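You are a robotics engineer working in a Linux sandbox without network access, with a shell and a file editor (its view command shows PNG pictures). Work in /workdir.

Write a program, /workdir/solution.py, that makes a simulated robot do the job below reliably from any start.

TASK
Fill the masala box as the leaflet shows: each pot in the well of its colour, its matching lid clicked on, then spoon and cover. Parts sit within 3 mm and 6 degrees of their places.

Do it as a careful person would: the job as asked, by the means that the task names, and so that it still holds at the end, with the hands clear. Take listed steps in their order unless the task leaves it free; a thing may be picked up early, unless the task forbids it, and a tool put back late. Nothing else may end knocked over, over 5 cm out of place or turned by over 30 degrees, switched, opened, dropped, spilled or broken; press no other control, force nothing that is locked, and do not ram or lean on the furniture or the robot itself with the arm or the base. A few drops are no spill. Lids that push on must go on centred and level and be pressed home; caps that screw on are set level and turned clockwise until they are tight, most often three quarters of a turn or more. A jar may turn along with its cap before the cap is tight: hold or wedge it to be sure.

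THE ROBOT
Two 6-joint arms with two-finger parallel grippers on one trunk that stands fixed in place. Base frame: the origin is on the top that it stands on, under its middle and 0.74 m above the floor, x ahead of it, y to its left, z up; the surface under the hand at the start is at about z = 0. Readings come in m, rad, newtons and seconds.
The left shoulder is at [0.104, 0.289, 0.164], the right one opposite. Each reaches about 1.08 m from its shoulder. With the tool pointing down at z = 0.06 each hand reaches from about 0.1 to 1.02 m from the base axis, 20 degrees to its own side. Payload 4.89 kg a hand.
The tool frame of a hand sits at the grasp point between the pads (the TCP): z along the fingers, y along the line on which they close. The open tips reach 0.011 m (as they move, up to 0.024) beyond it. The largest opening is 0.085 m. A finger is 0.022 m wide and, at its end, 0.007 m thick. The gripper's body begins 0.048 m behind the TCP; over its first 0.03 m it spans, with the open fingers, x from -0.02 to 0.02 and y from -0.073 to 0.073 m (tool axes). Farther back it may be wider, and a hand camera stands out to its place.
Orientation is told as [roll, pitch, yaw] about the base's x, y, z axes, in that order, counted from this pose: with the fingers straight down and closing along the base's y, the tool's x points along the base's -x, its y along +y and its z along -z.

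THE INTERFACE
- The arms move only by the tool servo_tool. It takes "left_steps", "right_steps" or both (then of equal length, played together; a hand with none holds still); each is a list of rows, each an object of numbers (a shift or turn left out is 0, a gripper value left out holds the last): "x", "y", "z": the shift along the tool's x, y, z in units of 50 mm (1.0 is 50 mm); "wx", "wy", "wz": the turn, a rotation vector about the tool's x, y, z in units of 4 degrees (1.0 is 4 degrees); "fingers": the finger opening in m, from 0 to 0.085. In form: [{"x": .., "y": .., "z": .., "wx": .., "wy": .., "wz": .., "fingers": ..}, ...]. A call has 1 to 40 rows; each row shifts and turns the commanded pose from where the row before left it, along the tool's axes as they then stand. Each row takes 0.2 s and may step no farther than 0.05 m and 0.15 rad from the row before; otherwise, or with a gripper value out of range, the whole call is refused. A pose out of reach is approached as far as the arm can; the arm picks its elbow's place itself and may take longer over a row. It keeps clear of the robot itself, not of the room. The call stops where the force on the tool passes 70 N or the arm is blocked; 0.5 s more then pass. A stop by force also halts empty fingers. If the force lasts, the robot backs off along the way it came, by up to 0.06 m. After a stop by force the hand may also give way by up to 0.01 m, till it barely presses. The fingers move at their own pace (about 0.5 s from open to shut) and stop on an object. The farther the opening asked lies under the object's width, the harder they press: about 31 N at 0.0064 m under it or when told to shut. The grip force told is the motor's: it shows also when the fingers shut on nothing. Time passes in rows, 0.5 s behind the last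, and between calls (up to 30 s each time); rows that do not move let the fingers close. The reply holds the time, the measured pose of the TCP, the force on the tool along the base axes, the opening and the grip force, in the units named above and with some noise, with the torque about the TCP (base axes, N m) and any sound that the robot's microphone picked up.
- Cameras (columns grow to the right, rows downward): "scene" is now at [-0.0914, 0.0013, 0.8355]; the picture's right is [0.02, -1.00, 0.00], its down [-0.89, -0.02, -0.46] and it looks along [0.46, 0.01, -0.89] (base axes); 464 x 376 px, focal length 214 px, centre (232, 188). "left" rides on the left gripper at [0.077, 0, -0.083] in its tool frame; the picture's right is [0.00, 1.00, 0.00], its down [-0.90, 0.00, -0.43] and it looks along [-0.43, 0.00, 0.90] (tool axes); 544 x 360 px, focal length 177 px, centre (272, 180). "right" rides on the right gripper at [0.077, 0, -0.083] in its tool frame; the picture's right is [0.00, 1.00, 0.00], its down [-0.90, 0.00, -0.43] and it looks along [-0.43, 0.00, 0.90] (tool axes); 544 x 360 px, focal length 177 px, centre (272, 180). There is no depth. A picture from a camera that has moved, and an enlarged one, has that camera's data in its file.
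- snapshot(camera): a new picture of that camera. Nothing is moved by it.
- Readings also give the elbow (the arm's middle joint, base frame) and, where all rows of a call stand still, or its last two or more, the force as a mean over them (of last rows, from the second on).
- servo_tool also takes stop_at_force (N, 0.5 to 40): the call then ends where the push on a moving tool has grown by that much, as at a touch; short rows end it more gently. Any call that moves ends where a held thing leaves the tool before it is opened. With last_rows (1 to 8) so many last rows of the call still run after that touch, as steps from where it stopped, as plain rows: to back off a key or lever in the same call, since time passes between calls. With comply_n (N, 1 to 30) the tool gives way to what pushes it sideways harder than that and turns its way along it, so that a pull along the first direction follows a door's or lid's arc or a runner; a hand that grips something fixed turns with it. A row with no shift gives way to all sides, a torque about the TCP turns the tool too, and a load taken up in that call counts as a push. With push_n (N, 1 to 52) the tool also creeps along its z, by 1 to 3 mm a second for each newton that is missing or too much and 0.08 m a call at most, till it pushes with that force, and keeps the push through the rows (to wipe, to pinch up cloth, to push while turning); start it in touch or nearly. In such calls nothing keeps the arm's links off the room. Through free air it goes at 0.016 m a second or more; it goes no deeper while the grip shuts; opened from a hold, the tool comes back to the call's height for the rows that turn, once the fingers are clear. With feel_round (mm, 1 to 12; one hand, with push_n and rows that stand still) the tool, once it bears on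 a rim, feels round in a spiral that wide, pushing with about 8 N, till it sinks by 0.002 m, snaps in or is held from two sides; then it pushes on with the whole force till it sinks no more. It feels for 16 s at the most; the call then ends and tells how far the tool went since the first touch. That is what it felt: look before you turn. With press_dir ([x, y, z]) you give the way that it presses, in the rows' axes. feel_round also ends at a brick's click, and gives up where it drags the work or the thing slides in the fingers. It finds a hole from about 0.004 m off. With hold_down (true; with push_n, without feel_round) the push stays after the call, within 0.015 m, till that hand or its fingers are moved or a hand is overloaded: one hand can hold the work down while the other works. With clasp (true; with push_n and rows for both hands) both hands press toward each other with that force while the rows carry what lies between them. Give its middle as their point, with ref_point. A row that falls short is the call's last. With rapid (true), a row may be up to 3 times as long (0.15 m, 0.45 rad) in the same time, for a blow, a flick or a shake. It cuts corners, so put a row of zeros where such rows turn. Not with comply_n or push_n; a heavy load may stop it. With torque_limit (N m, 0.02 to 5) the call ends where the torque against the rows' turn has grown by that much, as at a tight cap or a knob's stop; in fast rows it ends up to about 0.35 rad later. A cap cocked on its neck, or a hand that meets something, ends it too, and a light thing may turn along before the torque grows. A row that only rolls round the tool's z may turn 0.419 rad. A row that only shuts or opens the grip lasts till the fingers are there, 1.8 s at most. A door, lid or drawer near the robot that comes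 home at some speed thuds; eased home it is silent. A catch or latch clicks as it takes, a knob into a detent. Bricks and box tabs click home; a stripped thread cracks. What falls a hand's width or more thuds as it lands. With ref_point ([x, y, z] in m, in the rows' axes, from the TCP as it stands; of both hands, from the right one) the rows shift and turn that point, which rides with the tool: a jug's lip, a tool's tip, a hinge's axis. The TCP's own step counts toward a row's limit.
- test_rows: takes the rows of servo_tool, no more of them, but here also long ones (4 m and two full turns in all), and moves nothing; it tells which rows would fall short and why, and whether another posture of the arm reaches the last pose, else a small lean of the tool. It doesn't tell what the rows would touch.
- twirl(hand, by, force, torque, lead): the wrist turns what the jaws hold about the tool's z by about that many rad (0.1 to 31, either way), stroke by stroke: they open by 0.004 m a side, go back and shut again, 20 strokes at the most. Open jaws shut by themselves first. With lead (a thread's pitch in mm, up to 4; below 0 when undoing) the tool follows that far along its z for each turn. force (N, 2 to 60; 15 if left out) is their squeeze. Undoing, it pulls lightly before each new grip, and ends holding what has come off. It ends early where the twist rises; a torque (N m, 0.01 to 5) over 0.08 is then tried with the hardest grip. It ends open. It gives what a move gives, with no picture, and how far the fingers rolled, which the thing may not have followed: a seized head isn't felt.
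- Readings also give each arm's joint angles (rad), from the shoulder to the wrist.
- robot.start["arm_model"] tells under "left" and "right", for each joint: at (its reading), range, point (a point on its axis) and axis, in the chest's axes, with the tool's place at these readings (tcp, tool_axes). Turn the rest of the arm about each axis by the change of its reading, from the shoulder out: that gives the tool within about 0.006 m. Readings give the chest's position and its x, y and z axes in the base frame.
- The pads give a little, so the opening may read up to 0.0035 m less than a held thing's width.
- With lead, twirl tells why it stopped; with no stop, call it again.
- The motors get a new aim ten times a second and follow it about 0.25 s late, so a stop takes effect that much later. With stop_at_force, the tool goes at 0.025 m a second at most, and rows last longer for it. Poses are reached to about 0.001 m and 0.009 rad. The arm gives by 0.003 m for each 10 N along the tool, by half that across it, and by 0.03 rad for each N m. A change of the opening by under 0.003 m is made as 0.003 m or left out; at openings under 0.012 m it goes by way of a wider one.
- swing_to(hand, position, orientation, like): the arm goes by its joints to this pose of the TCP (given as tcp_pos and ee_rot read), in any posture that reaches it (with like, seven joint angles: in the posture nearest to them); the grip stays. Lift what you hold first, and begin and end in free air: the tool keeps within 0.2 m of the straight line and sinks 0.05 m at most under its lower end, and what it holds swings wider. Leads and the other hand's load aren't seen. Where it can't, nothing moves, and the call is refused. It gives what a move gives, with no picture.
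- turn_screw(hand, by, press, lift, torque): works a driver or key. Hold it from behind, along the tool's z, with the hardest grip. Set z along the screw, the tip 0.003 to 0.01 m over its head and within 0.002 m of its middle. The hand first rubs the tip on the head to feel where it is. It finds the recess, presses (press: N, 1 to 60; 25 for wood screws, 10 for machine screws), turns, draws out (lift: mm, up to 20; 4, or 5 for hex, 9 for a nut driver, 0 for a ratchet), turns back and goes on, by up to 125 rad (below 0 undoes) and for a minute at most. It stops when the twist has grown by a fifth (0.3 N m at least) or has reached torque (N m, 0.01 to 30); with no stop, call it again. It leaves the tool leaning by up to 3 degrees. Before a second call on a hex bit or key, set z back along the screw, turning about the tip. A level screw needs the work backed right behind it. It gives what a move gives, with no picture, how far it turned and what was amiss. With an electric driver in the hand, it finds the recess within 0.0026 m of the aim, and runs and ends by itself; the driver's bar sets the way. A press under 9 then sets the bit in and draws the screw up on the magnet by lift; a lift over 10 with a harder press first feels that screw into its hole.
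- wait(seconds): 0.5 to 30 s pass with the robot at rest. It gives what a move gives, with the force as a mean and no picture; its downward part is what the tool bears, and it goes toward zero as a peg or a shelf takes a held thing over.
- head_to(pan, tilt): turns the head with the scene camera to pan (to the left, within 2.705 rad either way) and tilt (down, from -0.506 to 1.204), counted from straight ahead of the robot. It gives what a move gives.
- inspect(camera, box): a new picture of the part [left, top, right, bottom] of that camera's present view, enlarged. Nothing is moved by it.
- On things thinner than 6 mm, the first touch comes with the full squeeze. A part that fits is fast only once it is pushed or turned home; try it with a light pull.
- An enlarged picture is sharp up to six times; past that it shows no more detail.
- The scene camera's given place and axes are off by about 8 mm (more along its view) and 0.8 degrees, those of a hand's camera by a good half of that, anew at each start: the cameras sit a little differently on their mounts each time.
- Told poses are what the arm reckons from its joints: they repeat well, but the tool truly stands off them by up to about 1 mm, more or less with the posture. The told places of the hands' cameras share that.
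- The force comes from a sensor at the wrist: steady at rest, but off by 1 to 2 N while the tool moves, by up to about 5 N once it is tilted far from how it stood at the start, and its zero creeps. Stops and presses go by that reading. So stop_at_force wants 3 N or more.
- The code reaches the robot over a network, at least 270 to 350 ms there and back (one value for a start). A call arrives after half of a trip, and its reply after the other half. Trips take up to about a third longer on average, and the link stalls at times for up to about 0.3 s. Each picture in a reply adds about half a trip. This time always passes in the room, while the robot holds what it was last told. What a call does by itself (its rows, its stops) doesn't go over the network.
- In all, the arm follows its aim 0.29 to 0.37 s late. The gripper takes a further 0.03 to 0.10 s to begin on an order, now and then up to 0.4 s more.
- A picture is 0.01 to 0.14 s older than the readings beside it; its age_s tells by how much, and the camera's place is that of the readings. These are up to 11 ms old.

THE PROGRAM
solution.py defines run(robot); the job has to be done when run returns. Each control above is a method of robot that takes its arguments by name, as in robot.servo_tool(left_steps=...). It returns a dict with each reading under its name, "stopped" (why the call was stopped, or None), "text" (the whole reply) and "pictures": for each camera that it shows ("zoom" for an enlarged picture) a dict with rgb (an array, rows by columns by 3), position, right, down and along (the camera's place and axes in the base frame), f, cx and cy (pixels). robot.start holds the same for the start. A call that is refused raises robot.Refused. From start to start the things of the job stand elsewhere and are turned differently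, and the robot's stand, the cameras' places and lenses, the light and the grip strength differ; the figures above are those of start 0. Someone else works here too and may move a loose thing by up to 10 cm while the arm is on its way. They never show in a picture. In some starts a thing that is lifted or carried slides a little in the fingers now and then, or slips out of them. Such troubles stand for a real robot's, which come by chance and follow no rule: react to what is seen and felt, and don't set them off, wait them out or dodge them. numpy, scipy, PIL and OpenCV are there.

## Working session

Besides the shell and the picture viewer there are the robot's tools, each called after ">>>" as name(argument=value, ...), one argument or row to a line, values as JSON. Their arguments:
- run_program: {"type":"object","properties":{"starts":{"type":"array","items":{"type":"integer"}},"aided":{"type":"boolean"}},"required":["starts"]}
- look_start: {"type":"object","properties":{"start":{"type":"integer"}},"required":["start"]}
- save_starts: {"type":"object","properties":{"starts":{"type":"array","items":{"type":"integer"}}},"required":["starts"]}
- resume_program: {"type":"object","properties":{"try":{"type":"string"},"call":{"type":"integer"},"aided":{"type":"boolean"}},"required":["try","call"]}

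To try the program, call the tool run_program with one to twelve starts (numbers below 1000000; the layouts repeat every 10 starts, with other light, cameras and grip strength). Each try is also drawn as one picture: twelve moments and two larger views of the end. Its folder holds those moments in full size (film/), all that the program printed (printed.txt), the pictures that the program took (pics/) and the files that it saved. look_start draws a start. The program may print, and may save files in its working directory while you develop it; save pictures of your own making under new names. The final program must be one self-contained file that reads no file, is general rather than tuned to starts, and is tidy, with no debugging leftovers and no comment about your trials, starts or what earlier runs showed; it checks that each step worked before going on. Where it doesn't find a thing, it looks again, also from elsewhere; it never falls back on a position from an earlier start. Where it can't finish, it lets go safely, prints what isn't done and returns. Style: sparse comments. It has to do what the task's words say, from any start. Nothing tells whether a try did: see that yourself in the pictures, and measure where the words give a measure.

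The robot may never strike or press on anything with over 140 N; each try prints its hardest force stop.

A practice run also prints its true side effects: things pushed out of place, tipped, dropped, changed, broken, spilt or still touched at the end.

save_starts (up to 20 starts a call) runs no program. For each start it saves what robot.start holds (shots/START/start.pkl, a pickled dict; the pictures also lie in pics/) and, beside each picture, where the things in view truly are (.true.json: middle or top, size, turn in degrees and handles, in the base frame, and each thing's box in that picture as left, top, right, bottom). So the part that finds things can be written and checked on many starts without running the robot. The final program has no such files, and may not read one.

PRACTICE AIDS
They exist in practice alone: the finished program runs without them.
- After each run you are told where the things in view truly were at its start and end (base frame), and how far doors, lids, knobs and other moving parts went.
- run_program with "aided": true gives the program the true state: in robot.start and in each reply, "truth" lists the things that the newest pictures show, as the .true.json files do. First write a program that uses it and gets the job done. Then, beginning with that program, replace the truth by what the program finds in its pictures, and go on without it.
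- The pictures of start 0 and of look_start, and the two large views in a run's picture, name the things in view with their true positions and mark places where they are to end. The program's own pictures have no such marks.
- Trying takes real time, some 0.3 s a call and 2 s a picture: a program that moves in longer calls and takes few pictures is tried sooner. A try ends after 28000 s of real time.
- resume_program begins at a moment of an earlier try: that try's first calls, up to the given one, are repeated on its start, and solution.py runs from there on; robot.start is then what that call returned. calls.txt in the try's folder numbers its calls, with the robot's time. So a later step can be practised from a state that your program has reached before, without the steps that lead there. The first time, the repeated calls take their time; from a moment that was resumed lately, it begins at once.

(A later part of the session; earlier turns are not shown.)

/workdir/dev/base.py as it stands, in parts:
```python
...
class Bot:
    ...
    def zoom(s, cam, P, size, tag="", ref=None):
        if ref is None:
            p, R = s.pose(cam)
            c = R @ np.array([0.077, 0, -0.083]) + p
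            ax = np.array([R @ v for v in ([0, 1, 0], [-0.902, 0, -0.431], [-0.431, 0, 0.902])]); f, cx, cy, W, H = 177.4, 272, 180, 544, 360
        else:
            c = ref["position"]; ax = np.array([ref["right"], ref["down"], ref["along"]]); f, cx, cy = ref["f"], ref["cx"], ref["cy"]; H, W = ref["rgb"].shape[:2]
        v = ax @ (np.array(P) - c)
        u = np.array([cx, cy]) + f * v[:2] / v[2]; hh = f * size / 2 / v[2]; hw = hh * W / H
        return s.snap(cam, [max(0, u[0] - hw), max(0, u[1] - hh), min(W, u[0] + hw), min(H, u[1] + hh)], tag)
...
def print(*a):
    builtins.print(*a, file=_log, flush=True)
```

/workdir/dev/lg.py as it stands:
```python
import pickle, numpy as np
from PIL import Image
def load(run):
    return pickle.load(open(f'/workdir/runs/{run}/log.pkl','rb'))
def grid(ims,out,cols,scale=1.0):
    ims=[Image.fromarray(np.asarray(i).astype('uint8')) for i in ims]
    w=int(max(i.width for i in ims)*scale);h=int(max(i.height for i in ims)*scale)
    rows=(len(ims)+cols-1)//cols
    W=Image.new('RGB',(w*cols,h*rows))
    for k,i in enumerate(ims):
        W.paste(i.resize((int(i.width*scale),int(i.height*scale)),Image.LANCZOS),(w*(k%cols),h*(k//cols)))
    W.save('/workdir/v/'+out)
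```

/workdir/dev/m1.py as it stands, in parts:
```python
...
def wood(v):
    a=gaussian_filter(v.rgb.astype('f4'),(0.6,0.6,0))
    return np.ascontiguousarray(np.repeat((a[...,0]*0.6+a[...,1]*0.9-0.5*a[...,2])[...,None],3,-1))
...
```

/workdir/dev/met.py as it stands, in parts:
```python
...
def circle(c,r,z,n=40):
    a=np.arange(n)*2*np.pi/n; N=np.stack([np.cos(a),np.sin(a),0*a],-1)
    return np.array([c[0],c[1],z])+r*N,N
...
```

```bash
cd /workdir; mkdir -p src; cat > src/a_head.py <<'EOF'
"""Fill a masala box as its leaflet shows: pots, lids, spoon, cover.

Poses are 4x4 matrices in the base frame. A part's frame lies at the middle of its underside.
A hand's frame lies at the TCP, with z up the tool and x pointing away from the camera.
"""
import itertools

import cv2
import numpy as np
from scipy.optimize import least_squares, linear_sum_assignment
from scipy.spatial.transform import Rotation

UP = np.array([0.0, 0.0, 1.0])
TOOL_AXES = np.array([-1.0, 1.0, -1.0])

# The wells in the leaflet's order, in the frame of the box.
WELLS = {"yellow": (-0.066, 0.070), "red": (0.0, 0.070), "green": (0.066, 0.070), "brown": (-0.066, 0.004),
         "black": (0.0, 0.004), "white": (0.066, 0.004), "pink": (-0.066, -0.062)}
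WELL_RADIUS, BLOCK_HALF, BLOCK_TOP = 0.0238, 0.103, 0.038
BOX_HALF, PLINTH_TOP = 0.113, 0.020
SLOT, SLOT_HALF, RAIL_TOP = (0.035, -0.066), (0.0575, 0.0172), 0.043
POT_RADIUS, POT_HEIGHT = 0.0227, 0.046
LID_RADIUS, LID_HEIGHT, LID_SKIRT = 0.0263, 0.012, 0.009
CUP_AT, CUP_RADIUS, CUP_HEIGHT = 0.038, 0.012, 0.014
BAR_END, BAR_HALF, BAR_HEIGHT = -0.050, 0.006, 0.012
COVER_TOP, WINDOW_HALF, KNOB_RADIUS, KNOB_TOP = 0.053, 0.089, 0.015, 0.081
TRAY_HALF, TRAY_FLOOR, TRAY_RIM = (0.149, 0.163), 0.004, 0.012

# Colours as (log brightness, log red/green, log blue/green), counted from the block's wood.
WOOD = (4.85, 0.24, -0.38)
TINTS = {
    "pot": {"yellow": (-0.58, 0.09, -1.45), "red": (-0.93, 0.89, -0.01), "green": (-0.74, -0.36, -0.26),
            "brown": (-0.69, 0.12, -0.05), "black": (-1.36, -0.10, 0.32), "white": (0.40, -0.20, 0.34),
            "pink": (-0.09, 0.10, 0.31)},
    "lid": {"yellow": (-0.08, -0.02, -0.78), "red": (-0.51, 0.89, 0.27), "green": (-0.47, -0.78, -0.19),
            "brown": (-0.68, 0.08, 0.14), "black": (-0.79, -0.20, 0.36), "white": (0.40, -0.20, 0.34),
            "pink": (0.04, 0.24, 0.52)}}
TRAY_TINT, COVER_TINT = (0.25, -0.17, 0.30), (-0.75, 0.15, 0.08)


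class Setback(Exception):
    """A step did not go as it should."""


def frame(position=(0.0, 0.0, 0.0), yaw=0.0, lean=0.0):
    pose = np.eye(4)
    pose[:3, :3] = Rotation.from_euler("ZY", [yaw, lean]).as_matrix()
    pose[:3, 3] = position
    return pose


def twist(delta):
    """The pose(s) for a shift and a rotation vector."""
    delta = np.asarray(delta, float)
    pose = np.tile(np.eye(4), delta.shape[:-1] + (1, 1))
    pose[..., :3, :3] = Rotation.from_rotvec(delta[..., 3:]).as_matrix()
    pose[..., :3, 3] = delta[..., :3]
    return pose


def offset(a, b):
    """Shift and rotation vector from pose a to pose b, along a's axes."""
    step = np.linalg.inv(a) @ b
    return np.r_[step[:3, 3], Rotation.from_matrix(step[:3, :3]).as_rotvec()]


def shifted(pose, by):
    return frame(by) @ pose


def apply(pose, points):
    return np.asarray(points, float) @ np.swapaxes(pose[..., :3, :3], -1, -2) + pose[..., None, :3, 3]


def heading(pose):
    return np.arctan2(pose[1, 0], pose[0, 0])


def tilt(pose):
    return np.arccos(np.clip(pose[2, 2], -1, 1))


def apart(a, b):
    return np.hypot(*(a[:2, 3] - b[:2, 3]))


def wrap(angle, period=2 * np.pi):
    return (angle + period / 2) % period - period / 2


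# Outlines: rows of a point and its tangent, in the part's frame, as seen from the point `eye`.

def ring(radius, z, count=36, centre=(0.0, 0.0), facing=None, eye=None):
    angle = np.arange(count) * 2 * np.pi / count
    out = np.c_[np.cos(angle), np.sin(angle), np.zeros(count)]
    curve = np.c_[np.r_[centre, z] + radius * out, np.cross(UP, out)]
    if facing:
        sight = eye - curve[:, :3]
        curve = curve[facing * (out * sight).sum(1) > 0.1 * np.linalg.norm(sight, axis=1)]
    return curve


def line(a, b, count):
    a, b = np.array(a, float), np.array(b, float)
    share = (np.arange(count)[:, None] + 0.5) / count
    return np.c_[a + share * (b - a), np.tile((b - a) / np.linalg.norm(b - a), (count, 1))]


def rectangle(half, z, spacing, centre=(0.0, 0.0)):
    corners = [np.r_[centre + np.multiply(half, s), z] for s in ((1, 1), (-1, 1), (-1, -1), (1, -1), (1, 1))]
    return np.vstack([line(a, b, max(2, round(np.linalg.norm(b - a) / spacing))) for a, b in itertools.pairwise(corners)])


def pot_outline(eye):
    return np.vstack([ring(POT_RADIUS, POT_HEIGHT, 48), ring(0.0215, 0.0395, 48, facing=-1, eye=eye),
                      ring(0.0229, 0.031, 48, facing=1, eye=eye), ring(0.0229, 0.022, 48, facing=1, eye=eye)])


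def lid_outline(eye):
    return np.vstack([ring(LID_RADIUS, 0.011, 64), ring(LID_RADIUS, 0.0, 64, facing=1, eye=eye)])


def spoon_outline(eye):
    curves = [ring(CUP_RADIUS, CUP_HEIGHT, 24, (CUP_AT, 0)), ring(0.010, CUP_HEIGHT, 24, (CUP_AT, 0))]
    for y in (-BAR_HALF, BAR_HALF):
        z = 0.001 if eye[1] / y > 1 else BAR_HEIGHT - 0.001
        curves.append(line((BAR_END + 0.003, y, z), (CUP_AT - 0.015, y, z), 24))
    z = 0.001 if eye[0] < BAR_END else BAR_HEIGHT - 0.001
    return np.vstack(curves + [line((BAR_END, -0.004, z), (BAR_END, 0.004, z), 4)])


def box_outline(eye):
    rails = [line((SLOT[0] - 0.055, y, RAIL_TOP), (SLOT[0] + 0.055, y, RAIL_TOP), 14)
             for middle in (SLOT[1] - 0.0155, SLOT[1] + 0.0155) for y in [middle + np.sign(middle - eye[1]) * 0.0017]]
    return np.vstack([ring(WELL_RADIUS, BLOCK_TOP, 24, centre) for centre in WELLS.values()]
                     + [rectangle(BLOCK_HALF, BLOCK_TOP, 0.007)] + rails)


def cover_outline(eye):
    return np.vstack([rectangle(BOX_HALF, COVER_TOP, 0.009), rectangle(WINDOW_HALF, COVER_TOP, 0.007),
                      ring(KNOB_RADIUS, KNOB_TOP)])


def tray_outline(eye):
    return rectangle(TRAY_HALF, TRAY_RIM, 0.01)


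OUTLINES = {"pot": pot_outline, "lid": lid_outline, "spoon": spoon_outline, "box": box_outline,
            "cover": cover_outline, "tray": tray_outline}


def square(x, y, half):
    return (np.abs(x) < np.ravel(half)[0]) & (np.abs(y) < np.ravel(half)[-1])


def box_pattern(x, y):
    block = square(x, y, BLOCK_HALF)
    holes = np.any([(np.hypot(x - a, y - b) < WELL_RADIUS) | square(x - a, y - b + 0.031, (0.023, 0.006))
                    for a, b in WELLS.values()], axis=0)
    return block & ~holes, holes | (square(x, y, BLOCK_HALF + 0.01) & ~block)


def spoon_pattern(x, y):
    def grown(by):
        return (np.hypot(x - CUP_AT, y) < CUP_RADIUS + by) | square(x + 0.01, y, (0.04 + by, BAR_HALF + by))
    return grown(0) & (np.hypot(x - CUP_AT, y) > 0.008), grown(0.012) & ~grown(0.005)


def cover_pattern(x, y):
    return (square(x, y, BOX_HALF) & ~square(x, y, WINDOW_HALF),
            square(x, y, 0.05) | (square(x, y, BOX_HALF + 0.04) & ~square(x, y, BOX_HALF + 0.02)))


def tray_pattern(x, y):
    inside = square(x, y, TRAY_HALF)
    return inside & ~square(x, y, np.subtract(TRAY_HALF, 0.02)), square(x, y, np.add(TRAY_HALF, 0.015)) & ~inside


# Per kind: where its colour is and is not, that colour, its height, half size, map step and turn of symmetry.
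PATTERNS = {"box": (box_pattern, (0, 0, 0), BLOCK_TOP, 0.17, 0.004, 2 * np.pi),
            "spoon": (spoon_pattern, (-0.1, 0, 0.05), BAR_HEIGHT, 0.065, 0.002, 2 * np.pi),
            "cover": (cover_pattern, COVER_TINT, COVER_TOP, 0.22, 0.004, np.pi / 2),
            "tray": (tray_pattern, TRAY_TINT, TRAY_RIM, 0.25, 0.004, np.pi)}

EOF
cat > src/b_vision.py <<'EOF'

def tint(rgb):
    level = np.log(np.asarray(rgb, np.float32) + 8)
    return np.stack([level.mean(-1), level[..., 0] - level[..., 1], level[..., 2] - level[..., 1]], -1)


def tint_gap(a, b):
    return np.linalg.norm((np.asarray(a) - b) * (0.3, 1.0, 0.7), axis=-1)


def sample(image, pixels):
    flat = np.asarray(pixels, np.float32).reshape(-1, pixels.shape[-2], 2)
    values = [cv2.remap(image, part, None, cv2.INTER_LINEAR, borderMode=cv2.BORDER_REPLICATE)
              for part in np.split(flat, range(30000, len(flat), 30000))]
    return np.concatenate(values).reshape(pixels.shape[:-1] + image.shape[2:])


def edge_tensor(rgb, blur):
    level = cv2.GaussianBlur(np.log(rgb.astype(np.float32) + 40), (0, 0), blur) * 300 * blur
    down, right = np.gradient(level, axis=(0, 1))
    return np.dstack([(right * right).sum(2), (right * down).sum(2), (down * down).sum(2)])


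def edge_across(tensor, normal):
    x, y = normal[..., 0], normal[..., 1]
    return np.sqrt(np.maximum(x * x * tensor[..., 0] + 2 * x * y * tensor[..., 1] + y * y * tensor[..., 2], 0))


def edge_support(tensor, normal):
    """From 0 to 1: how clearly there is an edge with this normal."""
    across = edge_across(tensor, normal)
    along = np.sqrt(np.maximum(tensor[..., 0] + tensor[..., 2] - across ** 2, 0))
    return np.maximum(across - along, 0) / (across + 8)


class Camera:
    def __init__(self):
        self.mount = np.eye(4)
        self.wood = np.array(WOOD)


class View:
    def __init__(self, picture, camera):
        self.camera, self.rgb = camera, np.asarray(picture["rgb"], np.uint8)
        self.told = np.eye(4)
        axes = np.transpose([picture["right"], picture["down"], picture["along"]])
        self.told[:3, :3], self.told[:3, 3] = Rotation.from_matrix(axes).as_matrix(), picture["position"]
        self.focus, self.centre = picture["f"], np.array([picture["cx"], picture["cy"]]) - 0.5
        self.free = np.pad(np.ones(np.subtract(self.rgb.shape[:2], 8), np.float32), 4)
        self.tensors = {}

    @property
    def pose(self):
        return self.told @ self.camera.mount

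    def pixels(self, points):
        pose = self.pose
        seen = (points - pose[:3, 3]) @ pose[:3, :3]
        depth = np.maximum(seen[..., 2:], 1e-4)
        return np.clip(self.centre + self.focus * seen[..., :2] / depth, -9000, 9000)

    def scale(self, point):
        """Pixels per metre at a point."""
        return self.focus / max((point - self.pose[:3, 3]) @ self.pose[:3, 2], 0.03)

    def hide(self, points):
        if ((points - self.pose[:3, 3]) @ self.pose[:3, 2]).min() > 0.005:
            cv2.fillConvexPoly(self.free, cv2.convexHull(self.pixels(points).astype(np.int32)), 0)

    def sees(self, points):
        return sample(self.free, self.pixels(points)) > 0.99

    def tint_at(self, points):
        """The colour at these points, with highlights left out."""
        points = points[self.sees(points)]
        if len(points) < 6:
            return None
        tints = tint(sample(self.rgb, self.pixels(points)))
        return np.median(tints[tints[:, 0] <= np.percentile(tints[:, 0], 70)], axis=0) - self.camera.wood

    def tensor(self, blur):
        blur = round(max(blur, 0.8), 1)
        if blur not in self.tensors:
            self.tensors[blur] = edge_tensor(self.rgb, blur)
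        return self.tensors[blur]

    def plan(self, grid, z, step):
        """The picture as from straight above on the plane z, and where it is to be trusted."""
        points = np.dstack([grid, np.full(grid.shape[:2], z)])
        eye = self.pose[:3, 3]
        blur = max(0.4, 0.4 * step * self.focus / np.linalg.norm(eye - points.mean((0, 1))))
        steep = np.linalg.norm(grid - eye[:2], axis=2) < 1.4 * (eye[2] - z)
        return sample(cv2.GaussianBlur(self.rgb, (0, 0), blur), self.pixels(points)), self.sees(points) & steep

    def trace(self, kind, pose):
        """The points of a part's outline that are in sight, their normals in the picture, and their share."""
        curve = OUTLINES[kind](apply(np.linalg.inv(pose), self.pose[None, :3, 3])[0])
        seen = self.sees(apply(pose, curve[:, :3]))
        points, tangents = curve[seen, :3], curve[seen, 3:]
        along = self.pixels(apply(pose, points + 1e-4 * tangents)) - self.pixels(apply(pose, points))
        return points, along[:, ::-1] * (1, -1) / (np.linalg.norm(along, axis=1, keepdims=True) + 1e-9), seen.mean()

    def support(self, kind, pose):
        points, normals, share = self.trace(kind, pose)
        if share < 0.25:
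            return 0.0
        tensor = self.tensor(0.00025 * self.scale(pose[:3, 3]))
        return float(edge_support(sample(tensor, self.pixels(apply(pose, points))), normals).mean())

    def match(self, kind, pose, reach):
        """The edges nearest to the outline: a function that gives a pose's misses in pixels."""
        points, normals, _ = self.trace(kind, pose)
        if len(points) < 12:
            return lambda other: np.zeros(1)
        start = self.pixels(apply(pose, points))
        width = max(1.5, reach * self.scale(pose[:3, 3]))
        shifts = np.linspace(-width, width, 21)
        strength = edge_across(sample(self.tensor(width / 6), start[:, None] + shifts[:, None] * normals[:, None]),
                               normals[:, None])
        peak = (strength * np.exp(-0.5 * (shifts / width) ** 2))[:, 1:-1].argmax(1) + 1
        near = np.take_along_axis(strength, np.clip(peak[:, None] + np.arange(-2, 3), 0, 20), 1)
        weight = np.maximum(near - 0.7 * near.max(1, keepdims=True), 0) + 1e-9
        found = shifts[peak] + (weight @ np.arange(-2, 3)) / weight.sum(1) * (shifts[1] - shifts[0])
        trust = near[:, 2] ** 2 / (near[:, 2] ** 2 + 15 ** 2) * (np.abs(peak - 10) < 9)
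        return lambda other: trust * (((self.pixels(apply(other, points)) - start) * normals).sum(1) - found)

    def refine(self, kind, pose, free, reaches):
        def moved(values):
            delta = np.zeros(6)
            delta[free] = values
            return pose @ twist(delta)
        for reach in reaches:
            misses, scale = self.match(kind, pose, reach), self.scale(pose[:3, 3])
            soft = max(0.4, 0.25 * reach * scale)
            pull = 0.1 * scale * np.array([1, 1, 1, 0.03, 0.03, 0.03])[free]
            pose = moved(least_squares(lambda v: np.r_[misses(moved(v)), v * pull], np.zeros(len(free)),
                                       loss="cauchy", f_scale=soft, x_scale=1 / pull, max_nfev=12).x)
        return pose

    def fit(self, kind, pose, spans, step=0.001, loose=()):
        """Search round a pose along its own axes (x, y, z, roll, pitch, yaw). Gives the best pose and its support."""
        points, normals, share = self.trace(kind, pose)
        if share < 0.25:
            return pose, 0.0
        size = np.linalg.norm(points - points.mean(0), axis=1).mean()
        steps = np.r_[np.full(3, step), np.full(3, step / size)]
        counts = np.ceil(np.divide(spans, steps)).astype(int)
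        nodes = np.array(list(itertools.product(*(range(-n, n + 1) for n in counts))))
        pivot = frame(points.mean(0) * UP)
        poses = pose @ pivot @ twist(nodes * steps) @ np.linalg.inv(pivot)
        tensor = self.tensor(0.5 * step * self.scale(pose[:3, 3]))
        thin = slice(None, None, 1 + len(points) // 160)
        scores = edge_support(sample(tensor, self.pixels(apply(poses, points[thin]))), normals[thin]).mean(1)
        free, results = sorted({*np.flatnonzero(spans), *loose}), []
        for _ in range(3):
            best = scores.argmax()
            result = self.refine(kind, poses[best], free, (1.5 * step, step, 0.0006))
            results.append((result, self.support(kind, result)))
            scores[np.abs(nodes - nodes[best]).max(1) <= 2] = 0
        return max(results, key=lambda result: result[1])


def ground(centre, half, step):
    axis = np.arange(-half, half + step / 2, step)
    return np.dstack(np.meshgrid(centre[0] + axis, centre[1] + axis))


def peaks(scores, radius, count):
    scores = scores.copy()
    for _ in range(count):
        row, column = np.unravel_index(scores.argmax(), scores.shape)
        yield row, column, scores[row, column]
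        cv2.circle(scores, (int(column), int(row)), int(radius), -1, -1)


def find_pattern(views, kind, centre, half, floor=0.0, count=1):
    """The likeliest poses of a part, by the pattern of its colour."""
    pattern, colour, height, size, step, period = PATTERNS[kind]
    grid = ground(centre, half, step)
    total, weight = np.zeros((2,) + grid.shape[:2], np.float32)
    for view in views:
        image, valid = view.plan(grid, floor + height, step)
        total += valid * np.exp(-0.5 * (tint_gap(tint(image) - view.camera.wood, colour) / 0.13) ** 2)
        weight += valid
    likeness, known = total / np.maximum(weight, 1), np.minimum(weight, 1)
    local = ground((0, 0), step * round(size / step), step)
    yaws, maps = np.arange(0, period, np.radians(5)), []
    for yaw in yaws:
        means = []
        for mask in pattern(*np.moveaxis(local @ frame(yaw=yaw)[:2, :2], 2, 0)):
            kernel = mask.astype(np.float32) / mask.sum()
            within, share = (cv2.filter2D(m, -1, kernel, borderType=cv2.BORDER_CONSTANT) for m in (likeness, known))
            means.append(within / np.maximum(share, 0.7))
        maps.append(means[0] - means[1])
    maps = np.array(maps)
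    return [frame((*grid[row, column], floor), yaws[maps[:, row, column].argmax()])
            for row, column, _ in peaks(maps.max(0), 0.4 * size / step, count)]


def find_rounds(views, kind, centre, half, floor, count):
    """The likeliest places of pots or lids, by their round edge in all the views."""
    radius, height = {"pot": (0.022, 0.044), "lid": (LID_RADIUS, 0.011)}[kind]
    step = 0.0015
    grid = ground(centre, half, step)
    total, weight = np.zeros((2,) + grid.shape[:2], np.float32)
    for view in views:
        image, valid = view.plan(grid, floor + height, step)
        tensor = edge_tensor(image, 1.0)
        support, share = np.zeros_like(total), np.zeros_like(total)
        for angle in np.arange(12) * np.pi / 12:
            normal = np.array([np.cos(angle), np.sin(angle)], np.float32)
            edges = edge_support(tensor, normal) * valid
            for shift in (normal, -normal):
                by = np.round(shift[::-1] * radius / step).astype(int)
                support += np.roll(edges, by, (0, 1)) / 24
                share += np.roll(valid, by, (0, 1)) / 24
        total += support * (share > 0.7)
        weight += share * (share > 0.7)
    return [frame((*grid[row, column], floor)) for row, column, _ in peaks(total / (weight + 0.25), 0.02 / step, count)]


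def face(kind, pose):
    """Points on the coloured top of a pot or lid."""
    z = {"pot": 0.041, "lid": LID_HEIGHT}[kind]
    return apply(pose, np.vstack([ring(radius, z, 12)[:, :3] for radius in (0.004, 0.009, 0.013)]))


def wood_tint(view, box):
    spots = [(x, y, BLOCK_TOP) for x in (-0.096, -0.033, 0.033, 0.096) for y in (0.085, 0.07, 0.055, 0.02, 0.004, -0.012)]
    return view.tint_at(apply(box, spots))


def calibrate(views, box):
    """Find how a hand's camera sits on its mount from views of the box. Gives the box's pose."""
    camera = views[0].camera
    poses = [view.fit("box", box, (0.014, 0.014, 0, 0, 0, 0.04), 0.002, (2, 3, 4))[0] for view in views]
    prior = np.array([0.2, 0.2, 0.2, 0.1, 0.1, 0.1]) * 1000
    state = np.r_[offset(np.eye(4), camera.mount), box[:2, 3], heading(box)]

    def unpack(values):
        camera.mount = twist(values[:6])
        return frame((*values[6:8], 0), values[8])

    for reach, soft in ((0.001, 10.0), (0.0015, 0.5), (0.0008, 0.4)):
        matches = [view.match("box", pose, reach) for view, pose in zip(views, poses)]

        def misses(values):
            pose = unpack(values)
            return np.concatenate([match(pose) for match in matches] + [values[:6] * prior])

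        state = least_squares(misses, state, loss="soft_l1", f_scale=soft, x_scale=1e-3).x
        poses = [unpack(state)] * len(views)
    return poses[0]

EOF
cat > dev/t1.py <<'EOF'
import sys,time
from lg import *
exec(open('../src/a_head.py').read()+open('../src/b_vision.py').read())
np.set_printoptions(precision=1,suppress=True,linewidth=200)
def tp(t): return frame((*t['centre'][:2],t['foot_top_z'][0]),np.radians(t['yaw']))
def err(a,b,per=2*np.pi): return '(%.0f,%.0f,%.1f)'%(*((a[:2,3]-b[:2,3])*1e3),np.degrees(wrap(heading(a)-heading(b),per)))
if __name__=='__main__':
  for s in range(20):
    d=pickle.load(open(f'../shots/{s}/start.pkl','rb')); T=load(f'006_start{s%10}')[-1]
    v=View(d['pictures']['scene'],Camera()); t=time.time()
    b=find_pattern([v],'box',(0.3,0),0.45)[0]; b2,q=v.fit('box',b,(0.006,0.006,0,0,0,0.06),0.003); w=wood_tint(v,b2); v.camera.wood+=w
    c=find_pattern([v],'cover',(0.3,-0.3),0.4)[0]; tr=find_pattern([v],'tray',(0.3,0.3),0.4)[0]
    k=np.array(T['black spice lid']['centre'])
    print(s,'box',err(b,tp(T['masala box base'])),err(b2,tp(T['masala box base'])),'%.2f'%q,w.round(2),'cover',err(c,tp(T['masala box cover']),np.pi/2),'tray',err(tr,frame(k),np.pi),'%.1fs'%(time.time()-t))
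EOF
cd dev; python3 t1.py
```

```text
0 box (-5,18,3.0) (-7,20,0.8) 0.78 [-0.1  0.   0. ] cover (2,21,0.0) tray (346,-183,0.0) 1.3s
1 box (10,-17,-1.0) (11,-17,-0.4) 0.77 [ 0. -0.  0.] cover (12,-15,-1.0) tray (272,-181,-90.0) 1.2s
2 box (-12,-1,-0.0) (-11,0,0.4) 0.77 [-0.1 -0.  -0.1] cover (-13,8,1.0) tray (356,-153,-90.0) 1.2s
3 box (3,21,1.0) (2,20,0.3) 0.77 [-0.2  0.  -0.1] cover (4,25,3.0) tray (353,-294,0.0) 1.2s
4 box (-7,-5,0.0) (-8,-5,-0.3) 0.75 [-0.2  0.1 -0. ] cover (-9,-5,-0.0) tray (351,-247,0.0) 1.2s
5 box (1,1,-3.0) (3,0,-0.3) 0.75 [-0.2  0.  -0.1] cover (3,-2,1.0) tray (364,-203,-90.0) 1.2s
6 box (2,8,-1.0) (1,7,-0.4) 0.78 [-0.3  0.1 -0. ] cover (-2,12,0.0) tray (354,-155,0.0) 1.2s
7 box (-5,-1,-0.0) (-6,-2,0.2) 0.75 [-0.1 -0.  -0. ] cover (-6,-3,-1.0) tray (30,39,0.0) 1.2s
8 box (-4,5,2.0) (-5,7,0.5) 0.77 [-0.1  0.  -0. ] cover (-8,10,-2.0) tray (342,-191,0.0) 1.3s
9 box (6,-2,2.0) (5,-0,0.9) 0.80 [-0.1 -0.  -0. ] cover (4,2,0.0) tray (362,-303,-90.0) 1.3s
10 box (-21,6,-2.0) (-19,4,-0.7) 0.78 [ 0.1  0.  -0. ] cover (-18,5,0.0) tray (334,-191,0.0) 1.3s
11 box (18,-1,-1.0) (16,1,0.5) 0.76 [-0.2 -0.  -0. ] cover (24,5,4.0) tray (388,-153,-90.0) 1.4s
12 box (-8,-1,-0.0) (-5,1,0.8) 0.77 [ 0.1 -0.  -0. ] cover (-5,8,1.0) tray (360,-153,-90.0) 1.3s
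13 box (11,-3,1.0) (10,-2,-0.4) 0.79 [-0.2 -0.   0. ] cover (8,1,-2.0) tray (373,-306,-90.0) 1.3s
14 box (9,7,0.0) (9,9,-0.2) 0.77 [ 0.1 -0.  -0. ] cover (7,11,-0.0) tray (367,-231,0.0) 1.3s
15 box (9,1,2.0) (7,-0,0.7) 0.75 [-0.1  0.  -0.1] cover (7,2,1.0) tray (368,-203,-90.0) 1.3s
16 box (10,-4,-1.0) (11,-2,-0.8) 0.80 [-0.   0.  -0.1] cover (6,4,0.0) tray (370,-167,0.0) 1.3s
17 box (-1,-1,-0.0) (0,-3,-0.2) 0.77 [ 0.1 -0.  -0.1] cover (-2,-3,-1.0) tray (34,35,0.0) 1.3s
18 box (12,-7,2.0) (13,-8,1.0) 0.75 [-0.1 -0.  -0. ] cover (16,-2,-2.0) tray (370,-203,-90.0) 1.3s
19 box (-2,6,2.0) (-4,6,-0.1) 0.77 [-0.1 -0.  -0. ] cover (-8,6,0.0) tray (342,-291,0.0) 1.3s
```

```bash
cd /workdir; ls; cat src/a_head.py
```

```text
dev
mont.py
pics
runs
shots
solution.py
src
start0
v
"""Fill a masala box as its leaflet shows: pots, lids, spoon, cover.

Poses are 4x4 matrices in the base frame. A part's frame lies at the middle of its underside.
A hand's frame lies at the TCP, with z up the tool and x pointing away from the camera.
"""
import itertools

import cv2
import numpy as np
from scipy.optimize import least_squares, linear_sum_assignment
from scipy.spatial.transform import Rotation

UP = np.array([0.0, 0.0, 1.0])
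TOOL_AXES = np.array([-1.0, 1.0, -1.0])

# The wells in the leaflet's order, in the frame of the box.
WELLS = {"yellow": (-0.066, 0.070), "red": (0.0, 0.070), "green": (0.066, 0.070), "brown": (-0.066, 0.004),
         "black": (0.0, 0.004), "white": (0.066, 0.004), "pink": (-0.066, -0.062)}
WELL_RADIUS, BLOCK_HALF, BLOCK_TOP = 0.0238, 0.103, 0.038
BOX_HALF, PLINTH_TOP = 0.113, 0.020
SLOT, SLOT_HALF, RAIL_TOP = (0.035, -0.066), (0.0575, 0.0172), 0.043
POT_RADIUS, POT_HEIGHT = 0.0227, 0.046
LID_RADIUS, LID_HEIGHT, LID_SKIRT = 0.0263, 0.012, 0.009
CUP_AT, CUP_RADIUS, CUP_HEIGHT = 0.038, 0.012, 0.014
BAR_END, BAR_HALF, BAR_HEIGHT = -0.050, 0.006, 0.012
COVER_TOP, WINDOW_HALF, KNOB_RADIUS, KNOB_TOP = 0.053, 0.089, 0.015, 0.081
TRAY_HALF, TRAY_FLOOR, TRAY_RIM = (0.149, 0.163), 0.004, 0.012

# Colours as (log brightness, log red/green, log blue/green), counted from the block's wood.
WOOD = (4.85, 0.24, -0.38)
TINTS = {
    "pot": {"yellow": (-0.58, 0.09, -1.45), "red": (-0.93, 0.89, -0.01), "green": (-0.74, -0.36, -0.26),
            "brown": (-0.69, 0.12, -0.05), "black": (-1.36, -0.10, 0.32), "white": (0.40, -0.20, 0.34),
            "pink": (-0.09, 0.10, 0.31)},
    "lid": {"yellow": (-0.08, -0.02, -0.78), "red": (-0.51, 0.89, 0.27), "green": (-0.47, -0.78, -0.19),
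            "brown": (-0.68, 0.08, 0.14), "black": (-0.79, -0.20, 0.36), "white": (0.40, -0.20, 0.34),
            "pink": (0.04, 0.24, 0.52)}}
TRAY_TINT, COVER_TINT = (0.25, -0.17, 0.30), (-0.75, 0.15, 0.08)


class Setback(Exception):
    """A step did not go as it should."""


def frame(position=(0.0, 0.0, 0.0), yaw=0.0, lean=0.0):
    pose = np.eye(4)
    pose[:3, :3] = Rotation.from_euler("ZY", [yaw, lean]).as_matrix()
    pose[:3, 3] = position
    return pose


def twist(delta):
    """The pose(s) for a shift and a rotation vector."""
    delta = np.asarray(delta, float)
    pose = np.tile(np.eye(4), delta.shape[:-1] + (1, 1))
    pose[..., :3, :3] = Rotation.from_rotvec(delta[..., 3:]).as_matrix()
    pose[..., :3, 3] = delta[..., :3]
    return pose


def offset(a, b):
    """Shift and rotation vector from pose a to pose b, along a's axes."""
    step = np.linalg.inv(a) @ b
    return np.r_[step[:3, 3], Rotation.from_matrix(step[:3, :3]).as_rotvec()]


def shifted(pose, by):
    return frame(by) @ pose


def apply(pose, points):
    return np.asarray(points, float) @ np.swapaxes(pose[..., :3, :3], -1, -2) + pose[..., None, :3, 3]


def heading(pose):
    return np.arctan2(pose[1, 0], pose[0, 0])


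def tilt(pose):
    return np.arccos(np.clip(pose[2, 2], -1, 1))


def apart(a, b):
    return np.hypot(*(a[:2, 3] - b[:2, 3]))


def wrap(angle, period=2 * np.pi):
    return (angle + period / 2) % period - period / 2


# Outlines: rows of a point and its tangent, in the part's frame, as seen from the point `eye`.

def ring(radius, z, count=36, centre=(0.0, 0.0), facing=None, eye=None):
    angle = np.arange(count) * 2 * np.pi / count
    out = np.c_[np.cos(angle), np.sin(angle), np.zeros(count)]
    curve = np.c_[np.r_[centre, z] + radius * out, np.cross(UP, out)]
    if facing:
        sight = eye - curve[:, :3]
        curve = curve[facing * (out * sight).sum(1) > 0.1 * np.linalg.norm(sight, axis=1)]
    return curve


def line(a, b, count):
    a, b = np.array(a, float), np.array(b, float)
    share = (np.arange(count)[:, None] + 0.5) / count
    return np.c_[a + share * (b - a), np.tile((b - a) / np.linalg.norm(b - a), (count, 1))]


def rectangle(half, z, spacing, centre=(0.0, 0.0)):
    corners = [np.r_[centre + np.multiply(half, s), z] for s in ((1, 1), (-1, 1), (-1, -1), (1, -1), (1, 1))]
    return np.vstack([line(a, b, max(2, round(np.linalg.norm(b - a) / spacing))) for a, b in itertools.pairwise(corners)])


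def pot_outline(eye):
    return np.vstack([ring(POT_RADIUS, POT_HEIGHT, 48), ring(0.0215, 0.0395, 48, facing=-1, eye=eye),
                      ring(0.0229, 0.031, 48, facing=1, eye=eye), ring(0.0229, 0.022, 48, facing=1, eye=eye)])


def lid_outline(eye):
    return np.vstack([ring(LID_RADIUS, 0.011, 64), ring(LID_RADIUS, 0.0, 64, facing=1, eye=eye)])


def spoon_outline(eye):
    curves = [ring(CUP_RADIUS, CUP_HEIGHT, 24, (CUP_AT, 0)), ring(0.010, CUP_HEIGHT, 24, (CUP_AT, 0))]
    for y in (-BAR_HALF, BAR_HALF):
        z = 0.001 if eye[1] / y > 1 else BAR_HEIGHT - 0.001
        curves.append(line((BAR_END + 0.003, y, z), (CUP_AT - 0.015, y, z), 24))
    z = 0.001 if eye[0] < BAR_END else BAR_HEIGHT - 0.001
    return np.vstack(curves + [line((BAR_END, -0.004, z), (BAR_END, 0.004, z), 4)])


def box_outline(eye):
    rails = [line((SLOT[0] - 0.055, y, RAIL_TOP), (SLOT[0] + 0.055, y, RAIL_TOP), 14)
             for middle in (SLOT[1] - 0.0155, SLOT[1] + 0.0155) for y in [middle + np.sign(middle - eye[1]) * 0.0017]]
    return np.vstack([ring(WELL_RADIUS, BLOCK_TOP, 24, centre) for centre in WELLS.values()]
                     + [rectangle(BLOCK_HALF, BLOCK_TOP, 0.007)] + rails)


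def cover_outline(eye):
    return np.vstack([rectangle(BOX_HALF, COVER_TOP, 0.009), rectangle(WINDOW_HALF, COVER_TOP, 0.007),
                      ring(KNOB_RADIUS, KNOB_TOP)])


def tray_outline(eye):
    return rectangle(TRAY_HALF, TRAY_RIM, 0.01)


OUTLINES = {"pot": pot_outline, "lid": lid_outline, "spoon": spoon_outline, "box": box_outline,
            "cover": cover_outline, "tray": tray_outline}


def square(x, y, half):
    return (np.abs(x) < np.ravel(half)[0]) & (np.abs(y) < np.ravel(half)[-1])


def box_pattern(x, y):
    block = square(x, y, BLOCK_HALF)
    holes = np.any([(np.hypot(x - a, y - b) < WELL_RADIUS) | square(x - a, y - b + 0.031, (0.023, 0.006))
                    for a, b in WELLS.values()], axis=0)
    return block & ~holes, holes | (square(x, y, BLOCK_HALF + 0.01) & ~block)


def spoon_pattern(x, y):
    def grown(by):
        return (np.hypot(x - CUP_AT, y) < CUP_RADIUS + by) | square(x + 0.01, y, (0.04 + by, BAR_HALF + by))
    return grown(0) & (np.hypot(x - CUP_AT, y) > 0.008), grown(0.012) & ~grown(0.005)


def cover_pattern(x, y):
    return (square(x, y, BOX_HALF) & ~square(x, y, WINDOW_HALF),
            square(x, y, 0.05) | (square(x, y, BOX_HALF + 0.04) & ~square(x, y, BOX_HALF + 0.02)))


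def tray_pattern(x, y):
    inside = square(x, y, TRAY_HALF)
    return inside & ~square(x, y, np.subtract(TRAY_HALF, 0.02)), square(x, y, np.add(TRAY_HALF, 0.015)) & ~inside


# Per kind: where its colour is and is not, that colour, its height, half size, map step and turn of symmetry.
PATTERNS = {"box": (box_pattern, (0, 0, 0), BLOCK_TOP, 0.17, 0.004, 2 * np.pi),
            "spoon": (spoon_pattern, (-0.1, 0, 0.05), BAR_HEIGHT, 0.065, 0.002, 2 * np.pi),
            "cover": (cover_pattern, COVER_TINT, COVER_TOP, 0.22, 0.004, np.pi / 2),
            "tray": (tray_pattern, TRAY_TINT, TRAY_RIM, 0.25, 0.004, np.pi)}
```

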